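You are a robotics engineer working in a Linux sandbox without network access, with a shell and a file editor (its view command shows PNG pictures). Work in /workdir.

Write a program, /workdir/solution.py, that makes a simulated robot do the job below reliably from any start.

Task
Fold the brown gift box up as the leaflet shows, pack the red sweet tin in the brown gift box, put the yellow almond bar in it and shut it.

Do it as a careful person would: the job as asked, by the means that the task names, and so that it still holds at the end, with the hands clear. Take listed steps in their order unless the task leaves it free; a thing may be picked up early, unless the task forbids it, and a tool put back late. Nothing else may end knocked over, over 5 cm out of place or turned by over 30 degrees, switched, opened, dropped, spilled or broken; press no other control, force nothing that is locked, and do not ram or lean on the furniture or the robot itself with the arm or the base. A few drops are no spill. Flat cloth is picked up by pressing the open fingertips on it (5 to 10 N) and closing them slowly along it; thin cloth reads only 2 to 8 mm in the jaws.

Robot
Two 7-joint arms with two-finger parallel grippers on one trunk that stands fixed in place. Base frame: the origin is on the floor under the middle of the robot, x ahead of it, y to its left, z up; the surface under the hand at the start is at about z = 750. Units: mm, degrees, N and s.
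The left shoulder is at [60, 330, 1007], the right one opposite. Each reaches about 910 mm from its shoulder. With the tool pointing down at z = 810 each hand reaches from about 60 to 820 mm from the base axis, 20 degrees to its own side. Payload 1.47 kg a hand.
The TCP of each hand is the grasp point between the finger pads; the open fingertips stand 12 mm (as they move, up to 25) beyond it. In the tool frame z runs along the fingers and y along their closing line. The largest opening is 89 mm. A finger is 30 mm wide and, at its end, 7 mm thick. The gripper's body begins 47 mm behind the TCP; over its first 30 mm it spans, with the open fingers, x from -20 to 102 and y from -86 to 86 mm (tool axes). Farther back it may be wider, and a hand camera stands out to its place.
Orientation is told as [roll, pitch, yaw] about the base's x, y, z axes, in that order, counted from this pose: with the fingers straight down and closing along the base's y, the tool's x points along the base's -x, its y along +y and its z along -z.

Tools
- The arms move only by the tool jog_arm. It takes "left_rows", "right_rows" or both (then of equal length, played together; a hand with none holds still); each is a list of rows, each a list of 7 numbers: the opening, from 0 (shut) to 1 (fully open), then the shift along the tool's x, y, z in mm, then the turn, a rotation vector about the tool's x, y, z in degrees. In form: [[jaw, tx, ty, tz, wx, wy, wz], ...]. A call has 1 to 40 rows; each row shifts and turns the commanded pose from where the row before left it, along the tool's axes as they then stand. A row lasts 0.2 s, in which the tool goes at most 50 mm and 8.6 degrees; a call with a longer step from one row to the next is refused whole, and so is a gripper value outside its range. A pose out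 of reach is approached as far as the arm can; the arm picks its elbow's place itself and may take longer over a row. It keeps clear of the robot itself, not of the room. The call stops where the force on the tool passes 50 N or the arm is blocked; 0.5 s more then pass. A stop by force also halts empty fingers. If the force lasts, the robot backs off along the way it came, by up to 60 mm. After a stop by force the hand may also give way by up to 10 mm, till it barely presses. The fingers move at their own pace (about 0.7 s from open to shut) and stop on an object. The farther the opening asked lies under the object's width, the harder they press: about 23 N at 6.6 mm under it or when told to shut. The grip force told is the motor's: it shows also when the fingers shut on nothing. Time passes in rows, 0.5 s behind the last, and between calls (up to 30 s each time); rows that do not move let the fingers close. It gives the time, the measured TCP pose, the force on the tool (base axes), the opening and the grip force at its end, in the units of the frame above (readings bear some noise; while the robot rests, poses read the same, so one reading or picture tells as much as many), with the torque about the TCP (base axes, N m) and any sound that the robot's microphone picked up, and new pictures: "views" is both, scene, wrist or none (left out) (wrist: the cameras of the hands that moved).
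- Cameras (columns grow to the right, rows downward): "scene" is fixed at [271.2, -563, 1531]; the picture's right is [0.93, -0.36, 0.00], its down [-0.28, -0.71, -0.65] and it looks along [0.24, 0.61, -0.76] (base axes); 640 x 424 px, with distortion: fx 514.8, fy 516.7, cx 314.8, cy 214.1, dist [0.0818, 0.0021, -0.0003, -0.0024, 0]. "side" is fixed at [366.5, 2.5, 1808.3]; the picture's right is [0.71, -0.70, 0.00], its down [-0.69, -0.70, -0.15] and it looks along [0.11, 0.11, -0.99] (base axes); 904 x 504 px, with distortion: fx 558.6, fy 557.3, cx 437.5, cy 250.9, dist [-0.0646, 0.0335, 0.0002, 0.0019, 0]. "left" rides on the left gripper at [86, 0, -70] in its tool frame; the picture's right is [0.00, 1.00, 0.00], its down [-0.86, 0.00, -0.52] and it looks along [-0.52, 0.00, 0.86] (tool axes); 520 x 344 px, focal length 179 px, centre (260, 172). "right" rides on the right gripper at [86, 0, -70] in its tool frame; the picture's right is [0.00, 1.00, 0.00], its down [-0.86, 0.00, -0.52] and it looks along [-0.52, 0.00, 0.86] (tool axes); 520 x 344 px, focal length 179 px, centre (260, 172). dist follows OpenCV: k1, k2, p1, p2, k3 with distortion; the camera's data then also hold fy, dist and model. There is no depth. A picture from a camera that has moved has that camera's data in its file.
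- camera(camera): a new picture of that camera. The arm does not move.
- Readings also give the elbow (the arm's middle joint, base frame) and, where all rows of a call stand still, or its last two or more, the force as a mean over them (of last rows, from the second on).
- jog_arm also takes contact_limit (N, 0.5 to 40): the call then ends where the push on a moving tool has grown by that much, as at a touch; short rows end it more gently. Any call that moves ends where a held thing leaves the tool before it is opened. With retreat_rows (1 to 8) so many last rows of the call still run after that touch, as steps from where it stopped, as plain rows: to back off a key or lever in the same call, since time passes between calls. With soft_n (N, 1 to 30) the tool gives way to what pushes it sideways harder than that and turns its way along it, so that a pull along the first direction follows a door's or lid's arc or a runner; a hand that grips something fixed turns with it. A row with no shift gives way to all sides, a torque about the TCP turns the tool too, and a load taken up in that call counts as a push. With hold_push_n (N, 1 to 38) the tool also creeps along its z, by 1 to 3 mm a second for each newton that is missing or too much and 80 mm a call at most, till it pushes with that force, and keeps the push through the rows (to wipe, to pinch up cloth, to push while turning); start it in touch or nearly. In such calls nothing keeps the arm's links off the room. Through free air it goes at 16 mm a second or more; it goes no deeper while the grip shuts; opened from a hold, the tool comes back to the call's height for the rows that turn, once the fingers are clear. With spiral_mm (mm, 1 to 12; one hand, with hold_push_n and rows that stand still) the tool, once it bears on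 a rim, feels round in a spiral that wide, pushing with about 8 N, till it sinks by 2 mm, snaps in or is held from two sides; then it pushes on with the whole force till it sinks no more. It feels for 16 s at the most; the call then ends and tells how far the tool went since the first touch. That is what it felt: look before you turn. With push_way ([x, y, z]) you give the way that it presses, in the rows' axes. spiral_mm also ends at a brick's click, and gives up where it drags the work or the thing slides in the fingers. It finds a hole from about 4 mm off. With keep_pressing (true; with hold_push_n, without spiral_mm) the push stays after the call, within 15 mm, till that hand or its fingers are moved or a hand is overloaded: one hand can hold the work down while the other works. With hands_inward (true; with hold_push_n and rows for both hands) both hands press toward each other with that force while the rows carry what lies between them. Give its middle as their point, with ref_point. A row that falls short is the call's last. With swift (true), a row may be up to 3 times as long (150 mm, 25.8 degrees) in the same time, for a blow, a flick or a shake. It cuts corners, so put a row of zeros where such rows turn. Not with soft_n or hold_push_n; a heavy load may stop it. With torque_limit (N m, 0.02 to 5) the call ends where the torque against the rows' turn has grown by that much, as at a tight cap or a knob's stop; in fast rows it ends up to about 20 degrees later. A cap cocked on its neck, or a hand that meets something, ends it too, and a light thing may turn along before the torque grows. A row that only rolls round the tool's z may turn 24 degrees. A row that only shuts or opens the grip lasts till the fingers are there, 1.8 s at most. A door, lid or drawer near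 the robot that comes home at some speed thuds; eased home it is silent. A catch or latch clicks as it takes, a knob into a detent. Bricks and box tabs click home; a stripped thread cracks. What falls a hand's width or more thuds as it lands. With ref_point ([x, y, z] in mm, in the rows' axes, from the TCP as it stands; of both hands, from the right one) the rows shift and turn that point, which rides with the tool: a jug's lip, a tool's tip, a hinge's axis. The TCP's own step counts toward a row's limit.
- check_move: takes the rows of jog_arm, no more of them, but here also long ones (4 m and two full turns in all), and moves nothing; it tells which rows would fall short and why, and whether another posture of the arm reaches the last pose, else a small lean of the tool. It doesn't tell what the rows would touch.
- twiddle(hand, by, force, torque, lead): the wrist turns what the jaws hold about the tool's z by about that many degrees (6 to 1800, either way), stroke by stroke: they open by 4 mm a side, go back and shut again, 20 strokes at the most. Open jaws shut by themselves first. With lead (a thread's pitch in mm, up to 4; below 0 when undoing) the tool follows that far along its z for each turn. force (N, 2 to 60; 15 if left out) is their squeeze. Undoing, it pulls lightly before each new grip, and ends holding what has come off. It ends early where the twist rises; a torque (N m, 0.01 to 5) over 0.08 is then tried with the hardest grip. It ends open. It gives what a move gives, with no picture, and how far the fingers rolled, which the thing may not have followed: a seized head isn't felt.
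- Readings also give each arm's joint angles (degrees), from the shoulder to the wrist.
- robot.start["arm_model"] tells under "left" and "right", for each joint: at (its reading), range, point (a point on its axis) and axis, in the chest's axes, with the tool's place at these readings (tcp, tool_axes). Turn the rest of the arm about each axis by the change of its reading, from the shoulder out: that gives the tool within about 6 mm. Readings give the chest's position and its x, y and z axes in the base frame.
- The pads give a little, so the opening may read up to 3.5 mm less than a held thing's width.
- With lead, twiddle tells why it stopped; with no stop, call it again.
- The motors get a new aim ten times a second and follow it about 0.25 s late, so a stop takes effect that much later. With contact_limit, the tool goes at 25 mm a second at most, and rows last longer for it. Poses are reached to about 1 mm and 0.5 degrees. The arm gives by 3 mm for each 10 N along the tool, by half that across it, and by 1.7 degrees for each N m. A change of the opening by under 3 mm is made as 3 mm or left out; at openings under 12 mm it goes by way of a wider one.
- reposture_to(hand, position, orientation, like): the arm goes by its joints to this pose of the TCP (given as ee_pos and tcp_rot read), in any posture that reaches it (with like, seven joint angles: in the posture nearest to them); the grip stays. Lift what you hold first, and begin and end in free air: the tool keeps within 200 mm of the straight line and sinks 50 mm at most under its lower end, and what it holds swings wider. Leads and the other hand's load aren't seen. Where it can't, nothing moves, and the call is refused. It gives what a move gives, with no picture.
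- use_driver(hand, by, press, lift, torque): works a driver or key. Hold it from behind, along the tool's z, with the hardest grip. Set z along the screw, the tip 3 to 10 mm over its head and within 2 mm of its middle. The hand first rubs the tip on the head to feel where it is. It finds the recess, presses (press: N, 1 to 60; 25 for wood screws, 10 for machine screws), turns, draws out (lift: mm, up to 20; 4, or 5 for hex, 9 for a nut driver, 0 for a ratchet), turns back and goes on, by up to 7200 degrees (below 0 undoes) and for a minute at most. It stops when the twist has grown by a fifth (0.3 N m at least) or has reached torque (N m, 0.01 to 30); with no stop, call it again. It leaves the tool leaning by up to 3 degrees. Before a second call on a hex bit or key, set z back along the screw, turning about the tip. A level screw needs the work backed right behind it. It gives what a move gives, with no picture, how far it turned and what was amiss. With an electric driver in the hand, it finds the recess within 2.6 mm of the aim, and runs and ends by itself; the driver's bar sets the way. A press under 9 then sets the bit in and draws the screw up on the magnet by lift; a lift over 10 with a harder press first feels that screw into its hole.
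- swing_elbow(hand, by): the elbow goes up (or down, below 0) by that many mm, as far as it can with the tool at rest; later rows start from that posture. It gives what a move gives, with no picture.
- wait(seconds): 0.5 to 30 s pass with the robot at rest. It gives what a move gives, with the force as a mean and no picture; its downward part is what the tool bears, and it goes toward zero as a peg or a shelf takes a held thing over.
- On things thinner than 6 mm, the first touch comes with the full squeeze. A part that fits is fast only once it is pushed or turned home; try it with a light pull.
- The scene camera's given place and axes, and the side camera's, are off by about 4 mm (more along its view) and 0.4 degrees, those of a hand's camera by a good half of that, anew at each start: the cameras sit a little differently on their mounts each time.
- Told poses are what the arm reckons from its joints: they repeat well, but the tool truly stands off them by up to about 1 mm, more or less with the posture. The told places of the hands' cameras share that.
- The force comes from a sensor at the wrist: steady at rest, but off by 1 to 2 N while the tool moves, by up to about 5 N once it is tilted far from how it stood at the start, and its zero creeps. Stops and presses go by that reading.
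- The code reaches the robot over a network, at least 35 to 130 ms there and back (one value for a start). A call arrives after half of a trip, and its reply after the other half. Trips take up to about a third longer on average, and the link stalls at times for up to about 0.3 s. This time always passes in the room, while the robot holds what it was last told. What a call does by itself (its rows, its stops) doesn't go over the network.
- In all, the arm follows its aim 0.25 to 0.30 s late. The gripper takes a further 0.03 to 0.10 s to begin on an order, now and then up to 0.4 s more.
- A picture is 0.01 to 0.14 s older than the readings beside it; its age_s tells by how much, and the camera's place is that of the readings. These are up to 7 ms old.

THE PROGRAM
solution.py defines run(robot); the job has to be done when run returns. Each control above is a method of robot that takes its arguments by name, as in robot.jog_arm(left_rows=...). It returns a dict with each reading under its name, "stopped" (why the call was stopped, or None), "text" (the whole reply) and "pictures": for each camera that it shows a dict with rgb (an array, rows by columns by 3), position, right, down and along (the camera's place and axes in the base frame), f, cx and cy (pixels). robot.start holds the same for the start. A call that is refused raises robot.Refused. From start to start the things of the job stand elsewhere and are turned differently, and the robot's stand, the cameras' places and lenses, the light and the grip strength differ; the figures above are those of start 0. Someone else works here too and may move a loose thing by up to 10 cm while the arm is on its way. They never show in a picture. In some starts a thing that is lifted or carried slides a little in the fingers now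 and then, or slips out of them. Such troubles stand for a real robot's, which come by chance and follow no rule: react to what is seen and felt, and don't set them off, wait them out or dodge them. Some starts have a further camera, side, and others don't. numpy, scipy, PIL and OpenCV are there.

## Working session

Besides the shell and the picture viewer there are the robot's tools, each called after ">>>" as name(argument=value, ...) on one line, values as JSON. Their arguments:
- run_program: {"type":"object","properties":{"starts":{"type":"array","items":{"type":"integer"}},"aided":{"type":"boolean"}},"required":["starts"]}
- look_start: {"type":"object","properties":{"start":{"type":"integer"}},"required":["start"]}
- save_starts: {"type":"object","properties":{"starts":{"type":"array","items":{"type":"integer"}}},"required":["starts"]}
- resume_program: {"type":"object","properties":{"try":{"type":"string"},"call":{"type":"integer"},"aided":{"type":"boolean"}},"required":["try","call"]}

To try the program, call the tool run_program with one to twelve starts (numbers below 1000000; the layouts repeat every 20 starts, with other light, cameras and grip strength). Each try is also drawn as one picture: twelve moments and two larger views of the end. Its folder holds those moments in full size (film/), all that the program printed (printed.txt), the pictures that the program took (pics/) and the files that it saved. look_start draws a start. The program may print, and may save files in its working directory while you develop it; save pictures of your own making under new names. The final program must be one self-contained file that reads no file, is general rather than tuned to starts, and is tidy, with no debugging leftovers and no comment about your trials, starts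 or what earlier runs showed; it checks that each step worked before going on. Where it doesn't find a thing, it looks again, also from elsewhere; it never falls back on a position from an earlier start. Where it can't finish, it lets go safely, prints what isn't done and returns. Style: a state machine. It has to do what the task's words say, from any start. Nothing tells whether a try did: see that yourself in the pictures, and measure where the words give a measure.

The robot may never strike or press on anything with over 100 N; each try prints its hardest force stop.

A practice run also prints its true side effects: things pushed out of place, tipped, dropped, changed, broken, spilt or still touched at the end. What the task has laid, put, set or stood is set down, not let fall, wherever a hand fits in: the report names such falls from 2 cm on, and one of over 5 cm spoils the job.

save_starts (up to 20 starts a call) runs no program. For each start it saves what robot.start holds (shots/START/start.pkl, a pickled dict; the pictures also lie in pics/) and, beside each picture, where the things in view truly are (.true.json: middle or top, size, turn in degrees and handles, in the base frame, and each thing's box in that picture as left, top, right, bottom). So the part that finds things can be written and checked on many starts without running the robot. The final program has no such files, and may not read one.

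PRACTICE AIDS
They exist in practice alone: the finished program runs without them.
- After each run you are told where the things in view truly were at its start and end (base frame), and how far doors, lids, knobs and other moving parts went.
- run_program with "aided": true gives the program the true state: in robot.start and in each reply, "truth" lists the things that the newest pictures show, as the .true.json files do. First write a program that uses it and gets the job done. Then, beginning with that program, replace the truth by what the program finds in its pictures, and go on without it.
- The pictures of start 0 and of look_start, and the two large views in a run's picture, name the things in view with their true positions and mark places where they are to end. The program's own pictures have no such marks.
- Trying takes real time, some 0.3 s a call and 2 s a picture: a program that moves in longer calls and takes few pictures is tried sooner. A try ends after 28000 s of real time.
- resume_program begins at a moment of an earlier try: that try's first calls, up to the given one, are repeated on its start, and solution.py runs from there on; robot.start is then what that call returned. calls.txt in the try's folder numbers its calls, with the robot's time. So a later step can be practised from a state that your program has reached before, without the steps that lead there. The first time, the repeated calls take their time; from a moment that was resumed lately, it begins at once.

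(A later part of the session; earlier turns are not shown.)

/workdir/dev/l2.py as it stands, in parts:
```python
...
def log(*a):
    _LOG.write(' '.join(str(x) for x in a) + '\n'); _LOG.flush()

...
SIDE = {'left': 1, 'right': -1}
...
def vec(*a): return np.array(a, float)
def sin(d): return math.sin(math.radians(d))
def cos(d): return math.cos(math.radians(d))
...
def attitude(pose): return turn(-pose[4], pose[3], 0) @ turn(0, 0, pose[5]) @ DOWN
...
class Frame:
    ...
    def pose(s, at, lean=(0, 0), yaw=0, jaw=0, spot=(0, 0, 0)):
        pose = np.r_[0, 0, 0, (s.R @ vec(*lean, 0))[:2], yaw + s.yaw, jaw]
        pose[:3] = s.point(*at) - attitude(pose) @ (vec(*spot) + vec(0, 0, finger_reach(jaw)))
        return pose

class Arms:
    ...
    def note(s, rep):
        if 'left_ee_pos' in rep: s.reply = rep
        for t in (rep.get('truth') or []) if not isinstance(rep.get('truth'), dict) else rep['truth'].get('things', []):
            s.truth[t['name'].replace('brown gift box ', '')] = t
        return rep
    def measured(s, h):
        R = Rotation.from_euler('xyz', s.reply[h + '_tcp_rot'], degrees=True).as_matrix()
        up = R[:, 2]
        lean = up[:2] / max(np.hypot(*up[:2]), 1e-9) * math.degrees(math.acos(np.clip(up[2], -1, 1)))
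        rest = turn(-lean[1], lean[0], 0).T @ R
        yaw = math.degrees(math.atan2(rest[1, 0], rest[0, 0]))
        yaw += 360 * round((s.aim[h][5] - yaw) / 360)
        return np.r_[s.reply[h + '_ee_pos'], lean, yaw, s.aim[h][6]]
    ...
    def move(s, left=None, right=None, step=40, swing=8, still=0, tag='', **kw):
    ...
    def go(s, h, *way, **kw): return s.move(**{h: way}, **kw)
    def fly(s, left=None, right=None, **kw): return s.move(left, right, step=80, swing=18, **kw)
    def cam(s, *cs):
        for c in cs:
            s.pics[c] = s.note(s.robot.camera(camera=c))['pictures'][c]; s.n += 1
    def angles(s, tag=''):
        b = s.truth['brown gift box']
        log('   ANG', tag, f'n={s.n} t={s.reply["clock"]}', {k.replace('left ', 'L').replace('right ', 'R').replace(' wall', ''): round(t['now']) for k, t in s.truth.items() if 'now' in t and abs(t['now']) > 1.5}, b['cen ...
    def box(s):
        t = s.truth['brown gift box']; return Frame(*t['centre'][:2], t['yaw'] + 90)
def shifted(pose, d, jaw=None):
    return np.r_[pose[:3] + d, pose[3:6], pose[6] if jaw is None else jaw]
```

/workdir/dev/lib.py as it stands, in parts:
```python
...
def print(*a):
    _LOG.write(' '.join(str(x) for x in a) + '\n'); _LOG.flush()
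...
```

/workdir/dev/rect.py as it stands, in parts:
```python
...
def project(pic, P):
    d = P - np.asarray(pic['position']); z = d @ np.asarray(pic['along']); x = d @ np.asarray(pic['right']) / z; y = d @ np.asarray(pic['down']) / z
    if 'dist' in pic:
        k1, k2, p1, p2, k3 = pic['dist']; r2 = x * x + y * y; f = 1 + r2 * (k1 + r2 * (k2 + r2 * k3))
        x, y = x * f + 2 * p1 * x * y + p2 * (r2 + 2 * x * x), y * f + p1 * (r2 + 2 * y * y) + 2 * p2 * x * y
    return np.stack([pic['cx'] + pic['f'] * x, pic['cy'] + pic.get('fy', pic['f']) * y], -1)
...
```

View /workdir/w/m.png

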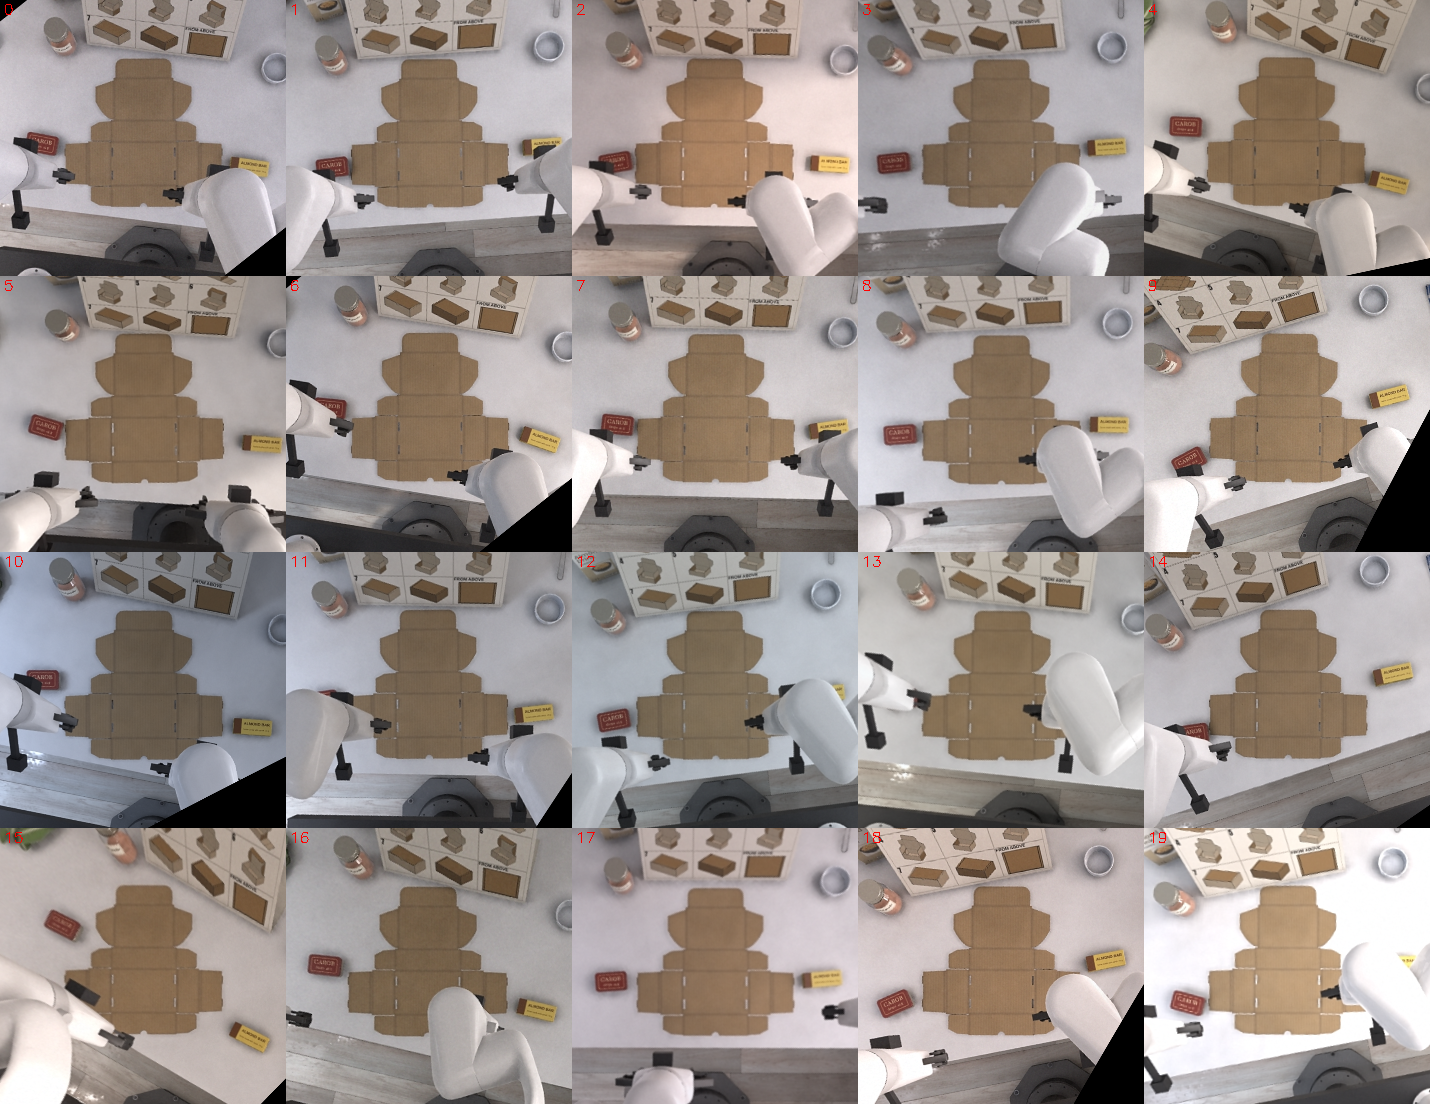

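```bash
cd /workdir
cat > /tmp/edge.py <<'E'
import pickle,json,math,sys,numpy as np,cv2
sys.path.insert(0,'dev'); from rect import project
res={}
out=[]
for s in range(20):
    st=pickle.load(open(f'shots/{s}/start.pkl','rb'))
    T={t['name']:t for t in json.load(open(f'shots/{s}/pics/000_side.true.json'))['things']}
    b=T['brown gift box']; c=b['centre']
    ys,xs=np.meshgrid(np.arange(-450,451,2.),np.arange(-330,-90,1.))
    P=np.stack([c[0]+xs,c[1]+ys,0*xs+750.],-1)
    pic=st['pictures']['side']; uv=project(pic,P).astype(np.float32)-.5
    v=cv2.remap(pic['rgb'],uv[...,0],uv[...,1],cv2.INTER_LINEAR)
    L=np.log(cv2.GaussianBlur(v.astype(np.float32)[...,2],(0,0),1.5)+20); G=np.clip(np.gradient(L,axis=0),-.03,.03)
    best=(-1,)
    for a in np.arange(-14,14,.25):
        for o in range(-215,-120):
            r=np.round(o+330+ys[0]*math.tan(math.radians(a))).astype(int); ok=(r>=0)&(r<240)
            sc=G[r[ok],np.nonzero(ok)[0]].sum()
            if sc>best[0]: best=(sc,a,o)
    print(s,c[:2],b['yaw']+90,'edge dx',best[2],'yaw',-best[1],'score',round(best[0],1)); res[(int(c[0]),int(c[1]))]=(c[0]+best[2],c[1],-best[1])
print(res)
pic=pickle.load(open('shots/0/start.pkl','rb'))['pictures']['side']
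for u,v in ((205,243),(400,504)):
    d=np.array(pic['along'])+np.array(pic['right'])*(u-pic['cx'])/pic['f']+np.array(pic['down'])*(v-pic['cy'])/pic['f']; print(np.array(pic['position'])+d*(740-pic['position'][2])/d[2])
E
python3 /tmp/edge.py
```

```text
0 [467.0, 54.0] 7.0 edge dx -167 yaw -0.25 score 8.8
1 [523.0, 21.0] -4.0 edge dx -174 yaw -0.25 score 10.8
2 [531.0, -23.0] 1.0 edge dx -183 yaw -0.0 score 7.8
3 [572.0, -99.0] -4.0 edge dx -176 yaw -0.5 score 10.0
4 [516.0, -102.0] 16.0 edge dx -174 yaw -0.0 score 7.1
5 [483.0, 132.0] 4.0 edge dx -180 yaw 0.25 score 6.4
6 [464.0, 4.0] 9.0 edge dx -162 yaw -0.25 score 9.1
7 [520.0, -35.0] 1.0 edge dx -169 yaw -0.25 score 11.2
8 [567.0, 109.0] -3.0 edge dx -170 yaw -0.0 score 7.1
9 [524.0, 8.0] -17.0 edge dx -174 yaw -0.25 score 8.3
10 [515.0, 51.0] 11.0 edge dx -185 yaw -0.5 score 8.0
11 [474.0, 49.0] 1.0 edge dx -174 yaw -0.25 score 6.9
12 [478.0, -35.0] -7.0 edge dx -180 yaw 0.25 score 8.4
13 [469.0, 12.0] 6.0 edge dx -175 yaw -0.0 score 11.6
14 [521.0, 21.0] -18.0 edge dx -173 yaw -0.0 score 12.9
15 [563.0, -23.0] 30.0 edge dx -157 yaw -1.0 score 6.3
16 [577.0, 106.0] 13.0 edge dx -182 yaw -0.25 score 6.6
17 [563.0, 0.0] 0.0 edge dx -165 yaw 0.25 score 13.5
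18 [520.0, 6.0] -11.0 edge dx -174 yaw -0.0 score 5.6
19 [482.0, 25.0] -11.0 edge dx -182 yaw -0.0 score 10.4
{(467, 54): (300.0, 54.0, np.float64(-0.25)), (523, 21): (349.0, 21.0, np.float64(-0.25)), (531, -23): (348.0, -23.0, np.float64(-0.0)), (572, -99): (396.0, -99.0, np.float64(-0.5)), (516, -102): (342.0, -102.0, np.float64(-0.0)), (483, 132): (303.0, 132.0, np.float64(0.25)), (464, 4): (302.0, 4.0, np.float64(-0.25)), (520, -35): (351.0, -35.0, np.float64(-0.25)), (567, 109): (397.0, 109.0, np.float64(-0.0)), (524, 8): (350.0, 8.0, np.float64(-0.25)), (515, 51): (330.0, 51.0, np.float64(-0.5)), (474, 49): (300.0, 49.0, np.float64(-0.25)), (478, -35): (298.0, -35.0, np.float64(0.25)), (469, 12): (294.0, 12.0, np.float64(-0.0)), (521, 21): (348.0, 21.0, np.float64(-0.0)), (563, -23): (406.0, -23.0, np.float64(-1.0)), (577, 106): (395.0, 106.0, np.float64(-0.25)), (563, 0): (398.0, 0.0, np.float64(0.25)), (520, 6): (346.0, 6.0, np.float64(-0.0)), (482, 25): (300.0, 25.0, np.float64(-0.0))}
[172.72836037 448.79209571 740.        ]
[ 110.52422239 -161.18406023  740.        ]
```

```bash
cd /workdir; ls dev runs; cat dev/l2.py
```

```text
dev:
e1.py
e10.py
e11.py
e2.py
e3.py
e4.py
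e5.py
e6.py
e7.py
e8.py
e9.py
f1.py
f2.py
l2.py
last.sh
lib.py
logs.sh
m1.py
mk.sh
mont.py
rect.py

runs:
002_start0
003_start0
004_start0
005_start0
006_start0
007_start0
008_start0
009_start0
010_start0
011_start0
012_start0
013_start0
013_start1
014_start0
015_start0
016_start0
017_start0
017_start15
017_start3
018_start0
018_start3
import math, time
import numpy as np
from scipy.spatial.transform import Rotation
np.set_printoptions(precision=1, suppress=True, linewidth=200)
_LOG = open('log.txt', 'w')
def log(*a):
    _LOG.write(' '.join(str(x) for x in a) + '\n'); _LOG.flush()

DOWN = np.diag([-1.0, 1.0, -1.0])
SIDE = {'left': 1, 'right': -1}
OTHER = {'left': 'right', 'right': 'left'}
def vec(*a): return np.array(a, float)
def sin(d): return math.sin(math.radians(d))
def cos(d): return math.cos(math.radians(d))
def turn(x, y, z): return Rotation.from_rotvec([x, y, z], degrees=True).as_matrix()
def turn_of(R): return Rotation.from_matrix(R).as_rotvec(degrees=True)
def attitude(pose): return turn(-pose[4], pose[3], 0) @ turn(0, 0, pose[5]) @ DOWN
def finger_reach(jaw):
    return math.sqrt(55.0 ** 2 - (35.5 - 44.4 * (1 - jaw)) ** 2) - 30.0

class Frame:
    def __init__(s, x, y, yaw, z=750.0):
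        s.origin = vec(x, y, z); s.yaw = yaw; s.R = turn(0, 0, yaw)
    def point(s, *p): return s.origin + s.R @ vec(*p)
    def local(s, p): return s.R.T @ (np.asarray(p, float) - s.origin)
    def pose(s, at, lean=(0, 0), yaw=0, jaw=0, spot=(0, 0, 0)):
        pose = np.r_[0, 0, 0, (s.R @ vec(*lean, 0))[:2], yaw + s.yaw, jaw]
        pose[:3] = s.point(*at) - attitude(pose) @ (vec(*spot) + vec(0, 0, finger_reach(jaw)))
        return pose

class Arms:
    def __init__(s, robot, yaws=None):
        s.robot = robot; s.reply = robot.start; s.truth = {}; s.n = 0; s.aim = {}; s.pics = {}
        s.note(robot.start)
        for h in SIDE:
            s.aim[h] = vec(0, 0, 0, 0, 0, 120 * SIDE[h] if yaws is None else yaws[h], min(1, s.reply[h + '_gripper_width'] / 88.8))
            s.aim[h] = s.measured(h)
    def note(s, rep):
        if 'left_ee_pos' in rep: s.reply = rep
        for t in (rep.get('truth') or []) if not isinstance(rep.get('truth'), dict) else rep['truth'].get('things', []):
            s.truth[t['name'].replace('brown gift box ', '')] = t
        return rep
    def measured(s, h):
        R = Rotation.from_euler('xyz', s.reply[h + '_tcp_rot'], degrees=True).as_matrix()
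        up = R[:, 2]
        lean = up[:2] / max(np.hypot(*up[:2]), 1e-9) * math.degrees(math.acos(np.clip(up[2], -1, 1)))
        rest = turn(-lean[1], lean[0], 0).T @ R
        yaw = math.degrees(math.atan2(rest[1, 0], rest[0, 0]))
        yaw += 360 * round((s.aim[h][5] - yaw) / 360)
        return np.r_[s.reply[h + '_ee_pos'], lean, yaw, s.aim[h][6]]
    def force(s, h): return vec(*s.reply[h + '_force'])
    def width(s, h): return s.reply[h + '_gripper_width']
    def spot(s, h, spot=(0, 0, 0)):
        p = s.measured(h)
        return p[:3] + attitude(p) @ (vec(*spot) + vec(0, 0, finger_reach(min(1, s.width(h) / 88.8))))
    def move(s, left=None, right=None, step=40, swing=8, still=0, tag='', **kw):
        ways = {h: list(w) for h, w in (('left', left), ('right', right)) if w is not None}
        paths = {}
        for h, way in ways.items():
            path = [s.aim[h]]
            for goal in way:
                a = path[-1]
                n = max(1, math.ceil(np.linalg.norm(goal[:3] - a[:3]) / step - 1e-6),
                        math.ceil((np.linalg.norm(goal[3:5] - a[3:5]) + abs(goal[5] - a[5])) / swing - 1e-6))
                path += [np.r_[a[:6] + (goal[:6] - a[:6]) * k / n, goal[6]] for k in range(1, n + 1)]
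            paths[h] = path
        count = max(map(len, paths.values())) + still
        for path in paths.values(): path += [path[-1]] * (count - len(path))
        if step > 50 or swing > 8.5: kw['swift'] = True
        for i in range(0, count - 1, 40):
            rows = {}
            for h, path in paths.items():
                part = path[i:i + 41]
                rows[h + '_rows'] = [[float(v) for v in np.r_[b[6], attitude(a).T @ (b[:3] - a[:3]), turn_of(attitude(a).T @ attitude(b))]] for a, b in zip(part, part[1:])]
                s.aim[h] = part[-1]
            k2 = dict(kw)
            if i + 41 < count: k2.pop('views', None)
            rep = s.note(s.robot.jog_arm(**rows, **k2)); s.n += 1
            short = 'out of reach' in rep['text']
            for h in paths:
                m = s.measured(h); e = m - s.aim[h]
                snd = [l for l in rep['text'].split('\n') if 'sound' in l or 'heard' in l or 'click' in l]
                if tag or rep['stopped'] or short or snd or np.abs(e[:6]).max() > 6:
                    log(f'[{s.n}] {tag} t={rep["clock"]} {h[0]} err={e[:6]} F={s.force(h)} w={s.width(h)}', ('STOP ' + str(rep['stopped']).replace('stopped in ', '')[:70]) if rep['stopped'] else '', snd or '', [l[45:300] for l in rep['text'].split('\n') if 'out of reach' in l] or '')
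                if rep['stopped'] or short or 'hold_push_n' in kw: s.aim[h] = m
            if rep['stopped']: s.aim = {h: s.measured(h) for h in SIDE}
            if rep['stopped'] or short: break
        return rep
    def go(s, h, *way, **kw): return s.move(**{h: way}, **kw)
    def fly(s, left=None, right=None, **kw): return s.move(left, right, step=80, swing=18, **kw)
    def cam(s, *cs):
        for c in cs:
            s.pics[c] = s.note(s.robot.camera(camera=c))['pictures'][c]; s.n += 1
    def angles(s, tag=''):
        b = s.truth['brown gift box']
        log('   ANG', tag, f'n={s.n} t={s.reply["clock"]}', {k.replace('left ', 'L').replace('right ', 'R').replace(' wall', ''): round(t['now']) for k, t in s.truth.items() if 'now' in t and abs(t['now']) > 1.5}, b['centre'], b['yaw'] + 90, b['tilt'])
    def box(s):
        t = s.truth['brown gift box']; return Frame(*t['centre'][:2], t['yaw'] + 90)
def shifted(pose, d, jaw=None):
    return np.r_[pose[:3] + d, pose[3:6], pose[6] if jaw is None else jaw]
```

```bash
cd /workdir; cat dev/m1.py; cat dev/mk.sh dev/logs.sh dev/last.sh dev/mont.py dev/rect.py; nproc; free -g
```

```text
def press(g, h, pose, force=30):
    g.go(h, shifted(pose, (0, 0, 2)))
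    g.go(h, g.aim[h], still=3, hold_push_n=force, keep_pressing=True, push_way=list(attitude(pose).T @ vec(0, 0, -1)))

def lift(g, h, d):
    g.aim[h] = g.measured(h)
    g.go(h, shifted(g.aim[h], d))
    g.aim[h] = g.measured(h)

def pry(g, h, B, edge, out, yaw, lead, push, lean=44):
    edge, out = vec(*edge), vec(*out)
    def at(d, z, a): return B.pose((*(edge + d * out), z), a * out, yaw, 0, (lead, 0, 0))
    for attempt in range(4):
        g.move(**{h: [at(6, 25, 0), at(6, 3, 0)]})
        g.go(h, at(6, -4, 0), step=1, contact_limit=2)
        q = B.local(g.spot(h, (lead, 0, 0))); z = q[2]; d = (q[:2] - edge) @ out
        way = list(attitude(g.aim[h]).T @ B.R @ vec(*-out, 0))
        for k in range(3):
            g.go(h, at(d, z, 0), still=4, hold_push_n=push, push_way=way)
            d = (B.local(g.spot(h, (lead, 0, 0)))[:2] - edge) @ out
            if g.force(h) @ B.R @ vec(*out, 0) > push * .6: break
        log('  pushed', k, round(d, 1), B.R.T @ g.force(h))
        g.go(h, at(d, z + 3, 0), *[at(d, z + 4 + 33 * sin(a), a) for a in np.linspace(0, lean, 8)[1:]], hold_push_n=push, push_way=way)
        q = B.local(g.spot(h, (lead, 0, 0))); d = (q[:2] - edge) @ out
        log('  pry', attempt, 'z0', round(z, 1), 'd', round(d, 1), 'tip', q, 'F', B.R.T @ g.force(h)); g.angles()
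        if max(g.truth['front wall' if out[0] else 'left lid wing']['now'], 0) > 6: return q
        g.fly(**{h: [at(15, 40, 10)]})
    raise SystemError

def walls(g):
    B = g.box()
    HC = B.pose((-20, -35, 3), jaw=1)
    HA = B.pose((45, -30, 3), (20, 0), -180, 1, (16, 0, 0))
    def F(a, r, lean, y=45): return B.pose((-64 - r * cos(a) - 1.5 * sin(a), y, 1.5 + r * sin(a) - 1.5 * cos(a)), (-lean, 0), 0, 0, (-16, 0, 0))
    g.fly(left=[B.pose((-135, 100, 150), spot=(-16, 0, 0)), B.pose((-133, 45, 25), spot=(-16, 0, 0))], right=[shifted(HA, (0, -60, 150)), shifted(HA, (0, 0, 20))], still=1, tag='in')
    press(g, 'right', HA); g.angles('held'); B = g.box()
    pry(g, 'left', B, (-127, 45), (-1, 0), 0, -16, 7); B = g.box()
    g.go('left', F(36, 56, 45), F(48, 52, 45), *[F(a, 52, 45) for a in (60, 72, 84, 96, 110)], F(122, 52, 40), tag='front up'); g.angles()
    for a in (135, 145, 155):
        g.go('left', F(a, 52, 170 - a), tag=f'fold {a}', step=10); g.angles()
    g.go('left', F(130, 56, 35), F(105, 56, 35), F(80, 56, 35), shifted(F(60, 56, 35), (0, 0, 20))); g.angles('front done')
    lift(g, 'right', (0, 0, 80))
    def W(y, z, lean, r=140): return B.pose((64 + math.sqrt(r * r - z * z), y, z), (0, lean), 90, 0, (16, 0, 0))
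    B = g.box(); HC = B.pose((-15, -25, 3), jaw=1)
    g.fly(left=[B.pose((-60, 200, 110), (0, 10), 30), B.pose((150, 190, 80), (0, 5), 90), W(147, 25, 0)], right=[shifted(HC, (30, -30, 100)), shifted(HC, (0, 0, 80)), shifted(HC, (0, 0, 20))], tag='to wing')
    press(g, 'right', HC); g.angles('held')
    B = g.box()
    q = pry(g, 'left', B, (204, 141), (0, 1), 90, 16, 5)
    g.go('left', W(q[1] - 4, 38, 56), W(q[1] - 10, 44, 65), W(113, 46, 65), tag='under'); g.angles()
    def S(a, r=140, y=113, lean=(0, 65), off=0):
        return B.pose((64 + r * cos(a) + off * sin(a), y, r * sin(a) - off * cos(a)), lean, 90, 0, (16, 0, 0))
    g.go('left', *[S(a, off=a / 4.5) for a in range(28, 101, 12)], tag='sweep'); g.angles()
    g.go('left', *[S(a, off=a / 4.5) for a in range(85, 30, -15)], tag='back'); g.angles()
    B = g.box()
    HB = B.pose((0, -200, 3), (0, -45), -90, 1, (-16, 0, 0))
    lift(g, 'right', (0, 0, 75))
    g.fly(right=[B.pose((-10, -190, 80), (0, -20), -20, 1), shifted(HB, (0, 0, 20))], still=1, tag='over')
    press(g, 'right', HB)
    def T(a, r, y, lean):
        return B.pose((64 + r * cos(a) + 1.5 * sin(a), y, 1.5 + r * sin(a) - 1.5 * cos(a)), lean, 90, 0, (0, 7, 0))
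    g.go('left', *[S(a, off=a / 4.5) for a in range(52, 101, 12)], tag='sweep'); g.angles()
    g.go('left', T(105, 120, 100, (22, 50)), T(112, 90, 75, (25, 35)), T(120, 52, 50, (18, 20)), tag='down'); g.angles()
    for a in (135, 145, 155):
        g.go('left', T(a, 52, 50, (12, 12)), tag=f'fold {a}', step=10); g.angles()
    g.fly(left=[T(130, 52, 50, (18, 20)), T(115, 70, 75, (25, 35)), T(105, 120, 100, (22, 50)), S(95, off=20), S(80, off=20), S(68, off=20), S(68, y=190, off=20)], tag='free'); g.angles()

def run(robot):
    g = Arms(robot)
    try:
        walls(g)
    except SystemError: pass
    g.cam('scene'); g.angles()
#!/bin/bash
cd /workdir/dev && cat "$@" > ../solution.py && python3 -m py_compile ../solution.py && echo built
#!/bin/bash
cd /workdir; N=$(ls -d runs/* | tail -1 | sed 's/_start.*//'); date +%T
for D in ${N}_start*; do echo == $D; cat $D/log.txt | grep -E "${2:-.}" | cut -c1-${1:-210}; tail -4 $D/printed.txt; done
#!/bin/bash
cd /workdir; D=$(ls -dt runs/* | head -1); echo $D $(date +%T); cat $D/log.txt | cut -c1-${1:-230}; tail -5 $D/printed.txt; ls $D/pics | grep png | grep -v ^000 | tr '\n' ' '
import sys
from PIL import Image, ImageDraw
out, n, sc = sys.argv[1], int(sys.argv[2]), float(sys.argv[3])
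fs = sys.argv[4:]
ims = [Image.open(f).convert('RGB') for f in fs]
w = int(max(i.width for i in ims) * sc); h = int(max(i.height for i in ims) * sc)
M = Image.new('RGB', (w * n, h * ((len(ims) + n - 1) // n)))
for k, (f, im) in enumerate(zip(fs, ims)):
    im = im.resize((int(im.width * sc), int(im.height * sc)), Image.LANCZOS)
    ImageDraw.Draw(im).text((3, 3), f.split('/')[-1], fill=(255, 0, 0))
    M.paste(im, (k % n * w, k // n * h))
M.save(out)
import numpy as np, cv2, json, pickle, math
def project(pic, P):
    d = P - np.asarray(pic['position']); z = d @ np.asarray(pic['along']); x = d @ np.asarray(pic['right']) / z; y = d @ np.asarray(pic['down']) / z
    if 'dist' in pic:
        k1, k2, p1, p2, k3 = pic['dist']; r2 = x * x + y * y; f = 1 + r2 * (k1 + r2 * (k2 + r2 * k3))
        x, y = x * f + 2 * p1 * x * y + p2 * (r2 + 2 * x * x), y * f + p1 * (r2 + 2 * y * y) + 2 * p2 * x * y
    return np.stack([pic['cx'] + pic['f'] * x, pic['cy'] + pic.get('fy', pic['f']) * y], -1)
S = 3.0; X0, X1, Y0, Y1 = -145, 320, -250, 250
def rect(pic, c, yaw):
    ys, xs = np.meshgrid(np.arange(Y1, Y0, -1 / S), np.arange(X1, X0, -1 / S))
    a = math.radians(yaw)
    P = np.stack([c[0] + xs * math.cos(a) - ys * math.sin(a), c[1] + xs * math.sin(a) + ys * math.cos(a), 0 * xs + 752.0], -1)
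    uv = project(pic, P).astype(np.float32) - 0.5
    return cv2.remap(pic['rgb'], uv[..., 0], uv[..., 1], cv2.INTER_CUBIC)
if __name__ == '__main__':
    ims = []; ref = None
    for s in range(20):
        st = pickle.load(open(f'shots/{s}/start.pkl', 'rb'))
        T = {t['name']: t for t in json.load(open(f'shots/{s}/pics/000_side.true.json'))['things']}
        b = T['brown gift box']
        for cam in ('side', 'left', 'right'):
            ims.append(rect(st['pictures'][cam], b['centre'], b['yaw'] + 90))
    feat = lambda im: cv2.GaussianBlur(np.clip((im[..., 0].astype(np.float32) - im[..., 2]) / (im[..., 0] + 10.0), 0, .3).astype(np.float32), (0, 0), 2)
    med = np.median(np.array(ims[::2]), 0).astype(np.uint8); ref = feat(med); out = []
    for im in ims:
        W = np.eye(2, 3, dtype=np.float32)
        try:
            cc, W = cv2.findTransformECC(cv2.resize(ref, None, fx=.25, fy=.25), cv2.resize(feat(im), None, fx=.25, fy=.25), W, cv2.MOTION_EUCLIDEAN, (3, 40, 1e-5))
        except cv2.error: continue
        W[:, 2] *= 4
        if cc > .8: out.append(cv2.warpAffine(im, W, im.shape[1::-1], flags=cv2.INTER_CUBIC | cv2.WARP_INVERSE_MAP))
    print(len(out))
    med = np.median(np.array(out), 0).astype(np.uint8); np.save('w/blank.npy', med)
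    m = (feat(med) > 0.14).astype(np.uint8)
    cs, _ = cv2.findContours(m, cv2.RETR_EXTERNAL, cv2.CHAIN_APPROX_NONE); c = max(cs, key=len)
    print([(round(X1 - v / S, 1), round(Y1 - u / S, 1)) for u, v in cv2.approxPolyDP(c, 1.6, True)[:, 0].tolist()])
    g = cv2.cvtColor(med, cv2.COLOR_RGB2GRAY).astype(float)
    prof = g[int((X1 - 12) * S):int((X1 + 12) * S)].mean(0); d = prof - cv2.GaussianBlur(prof[None], (0, 0), 12)[0]
    print('Y creases', [round(Y1 - i / S, 1) for i in range(5, len(d) - 5) if d[i] == d[i - 5:i + 6].min() and d[i] < -1.5])
    prof = g[:, int((Y1 - 60) * S):int((Y1 + 60) * S)].mean(1); d = prof - cv2.GaussianBlur(prof[None], (0, 0), 12)[0]
    print('X creases', [round(X1 - i / S, 1) for i in range(5, len(d) - 5) if d[i] == d[i - 5:i + 6].min() and d[i] < -1.5])
    v = med.copy()
    for x in range(-140, 320, 20): cv2.putText(v, str(x), (2, int((X1 - x) * S) + 4), 0, .45, (0, 0, 255)); v[int((X1 - x) * S), 40::4] = (0, 0, 255)
    for y in range(-240, 250, 20): cv2.putText(v, str(y), (int((Y1 - y) * S) - 12, 12), 0, .45, (0, 0, 255)); v[20::4, int((Y1 - y) * S)] = (0, 0, 255)
    cv2.imwrite('w/m.png', v[:, :int(270 * S), ::-1])
2
               total        used        free      shared  buff/cache   available
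Mem:               3           0           3           0           0           3
Swap:              0           0           0
```

View /workdir/start0/pics/000_scene.png

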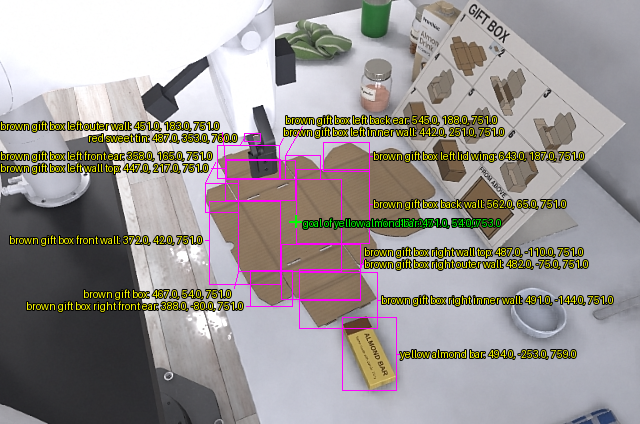

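```bash
cd /workdir/dev; python3 - <<'E'
s=open('l2.py').read()
s=s.replace("class Frame:","class Halt(Exception): pass\n\nclass Frame:")
s=s.replace("still=0, tag='', **kw):\n        ways","still=0, tag='', may_stop=False, **kw):\n        ways")
s=s.replace("            if rep['stopped'] or short: break\n","            if short or rep['stopped'] and not (may_stop or 'contact_limit' in kw or 'left the tool' in rep['stopped']): raise Halt(str(rep['stopped']))\n            if rep['stopped'] and 'left the tool' in rep['stopped'] and not may_stop and not kw.get('hold_push_n'):\n                rest = {h: [min(range(i, len(p)), key=lambda k: np.abs(p[k][:6] - s.aim[h][:6]).sum())] for h, p in paths.items()}\n                k = max(v[0] for v in rest.values())\n                return s.move(**{h: p[min(k + 1, len(p) - 1):] for h, p in paths.items()}, step=step, swing=swing, tag=tag, **{a: b for a, b in kw.items() if a != 'swift'})\n            if rep['stopped']: break\n")
open('l2.py','w').write(s)
E
cat > s1.py <<'E'

EDGES = [300,349,348,396,342,303,302,351,397,350,330,300,298,294,348,406,395,398,346,300]
LIKE = [60, -25, -30, 118, -12, 82, -142]
def table_edge(g):
    import pickle
    c = g.truth['brown gift box']['centre']
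    return EDGES[int(np.argmin([math.hypot(c[0] - a, c[1] - b) for a, b in CENTRES]))]

def press(g, h, pose, force=30):
    g.go(h, shifted(pose, (0, 0, 2)))
    g.go(h, g.aim[h], still=3, hold_push_n=force, keep_pressing=True, push_way=list(attitude(pose).T @ vec(0, 0, -1)))

def lift(g, h, d, **kw):
    g.aim[h] = g.measured(h)
    g.go(h, shifted(g.aim[h], d), **kw)
    g.aim[h] = g.measured(h)

def look(g, tag):
    g.cam('scene'); g.angles(tag); return g.box()

def ready(g):
    for h in SIDE:
        if g.reply[h + '_joint angles'][6] > 0:
            g.note(g.robot.reposture_to(hand=h, position=[400, 220 * SIDE[h], 1080], orientation=[0, 0, 0], like=LIKE))
            g.aim[h][5] = 0; g.aim[h] = g.measured(h)
            log('reposture', h, g.reply[h + '_joint angles'], g.reply['clock'])
        else:
            g.aim[h][5] = 0; g.aim[h] = g.measured(h)

def holder_a(B): return B.pose((45, -30, 3), (20, 0), -180, 1, (16, 0, 0))

def drag(g, edge):
    B = g.box(); T = Frame(edge + 90, B.origin[1], 0)
    HA = holder_a(B)
    g.fly(left=[T.pose((-60, 260, 260), yaw=90), T.pose((-110, 200, 200), (-15, 0), 180)], right=[B.pose((20, -200, 280), (0, 0), -90, 1), shifted(HA, (0, -20, 150)), shifted(HA, (0, 0, 20))], still=1, tag='in')
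    g.go('right', shifted(HA, (0, 0, 2)))
    way = list(attitude(HA).T @ vec(0, 0, -1))
    g.go('right', g.aim['right'], still=2, hold_push_n=12, push_way=way, keep_pressing=True, tag='touch')
    z = g.aim['right'][2]
    goal = holder_a(T); goal[2] = z
    g.go('right', goal, step=15, swing=4, still=1, hold_push_n=12, push_way=way, keep_pressing=True, tag='drag')
    g.go('right', g.aim['right'], still=2, hold_push_n=30, push_way=way, keep_pressing=True, tag='hold')
    log('target', T.origin); look(g, 'dragged')

def front(g):
    B = g.box()
    def tip(x, z, lean, y=45): return B.pose((x, y, z), (-lean, 0), 180, 0, (16, 0, 0))
    def F(a, r, lean): return tip(-64 - r * cos(a) - 1.5 * sin(a), 1.5 + r * sin(a) - 1.5 * cos(a), lean)
    g.fly(left=[tip(-150, 60, 35), tip(-140, 5, 35), tip(-135, -25, 35)], tag='to edge')
    g.go('left', tip(-112, -25, 35), tip(-112, 10, 35), *[F(a, 50, 35) for a in (30, 50, 70, 90, 105, 120)], F(135, 52, 30), tag='front up'); g.angles()
    for a in (145, 152, 159):
        g.go('left', F(a, 52, 20), tag=f'fold {a}', step=10); g.angles()
    g.go('left', F(135, 56, 30), F(110, 56, 35), F(85, 56, 35), shifted(F(65, 56, 35), (0, 0, 20)), shifted(F(65, 56, 35), (0, 60, 80)))
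    lift(g, 'right', (0, 0, 40)); look(g, 'front done')

def pinch_front(g, B, h, y, yaw, a=90):
    def P(z, jaw): return B.pose((-65.5 + 0, y, z), (0, 0), yaw, jaw)
    return P

def hoist_lid(g):
    B = g.box()
    def P(z, jaw, roll=0): return B.pose((-64, -20, z), (0, -roll), -90, jaw)
    def W(y, z, lean, r=140): return B.pose((64 + math.sqrt(r * r - z * z), y, z), (0, lean), 90, 0, (16, 0, 0))
    g.fly(left=[B.pose((-60, 230, 150), (0, 10), 150), B.pose((150, 220, 120), (0, 40), 90), W(190, 70, 60)], right=[B.pose((0, -40, 110), (5, 0), -140, 1), P(90, .6), P(35, .6)], still=1, tag='to pinch')
    g.go('right', P(35, 0), tag='pinch'); look(g, 'pinched')
    for z, roll in ((75, 5), (105, 10), (135, 10)):
        g.go('right', P(z, 0, roll), still=1, tag='hoist'); look(g, 'hoisted')
        log({k: t['centre'] for k, t in g.truth.items() if 'wing' in k or 'inner' in k or k in ('lid', 'tuck flap')})

def run(robot):
    g = Arms(robot)
    try:
        edge = table_edge(g)
        ready(g); drag(g, edge); front(g); hoist_lid(g)
    except Halt as e: log('HALT', e)
    g.cam('scene', 'left', 'right'); g.angles()
E
python3 - <<'E'
import json
C=[]
for s in range(20):
    T={t['name']:t for t in json.load(open(f'/workdir/shots/{s}/pics/000_scene.true.json'))['things']}
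    C.append(T['brown gift box']['centre'][:2])
open('/workdir/dev/cheat.py','w').write('\nCENTRES = '+str(C)+'\n')
print(C); print(list(T))
E
./mk.sh l2.py cheat.py s1.py
```

```text
[[467.0, 54.0], [523.0, 21.0], [531.0, -23.0], [572.0, -99.0], [516.0, -102.0], [483.0, 132.0], [464.0, 4.0], [520.0, -35.0], [567.0, 109.0], [524.0, 8.0], [515.0, 51.0], [474.0, 49.0], [478.0, -35.0], [469.0, 12.0], [521.0, 21.0], [563.0, -23.0], [577.0, 106.0], [563.0, 0.0], [520.0, 6.0], [482.0, 25.0]]
['brown gift box', 'red sweet tin', 'brown gift box inside', 'yellow almond bar', 'brown gift box left front ear', 'brown gift box left wall top', 'brown gift box left inner wall', 'brown gift box left outer wall', 'brown gift box right inner wall', 'brown gift box right wall top', 'brown gift box front wall', 'brown gift box right outer wall', 'brown gift box right front ear', 'brown gift box left back ear', 'brown gift box right back ear', 'brown gift box back wall']
built
```

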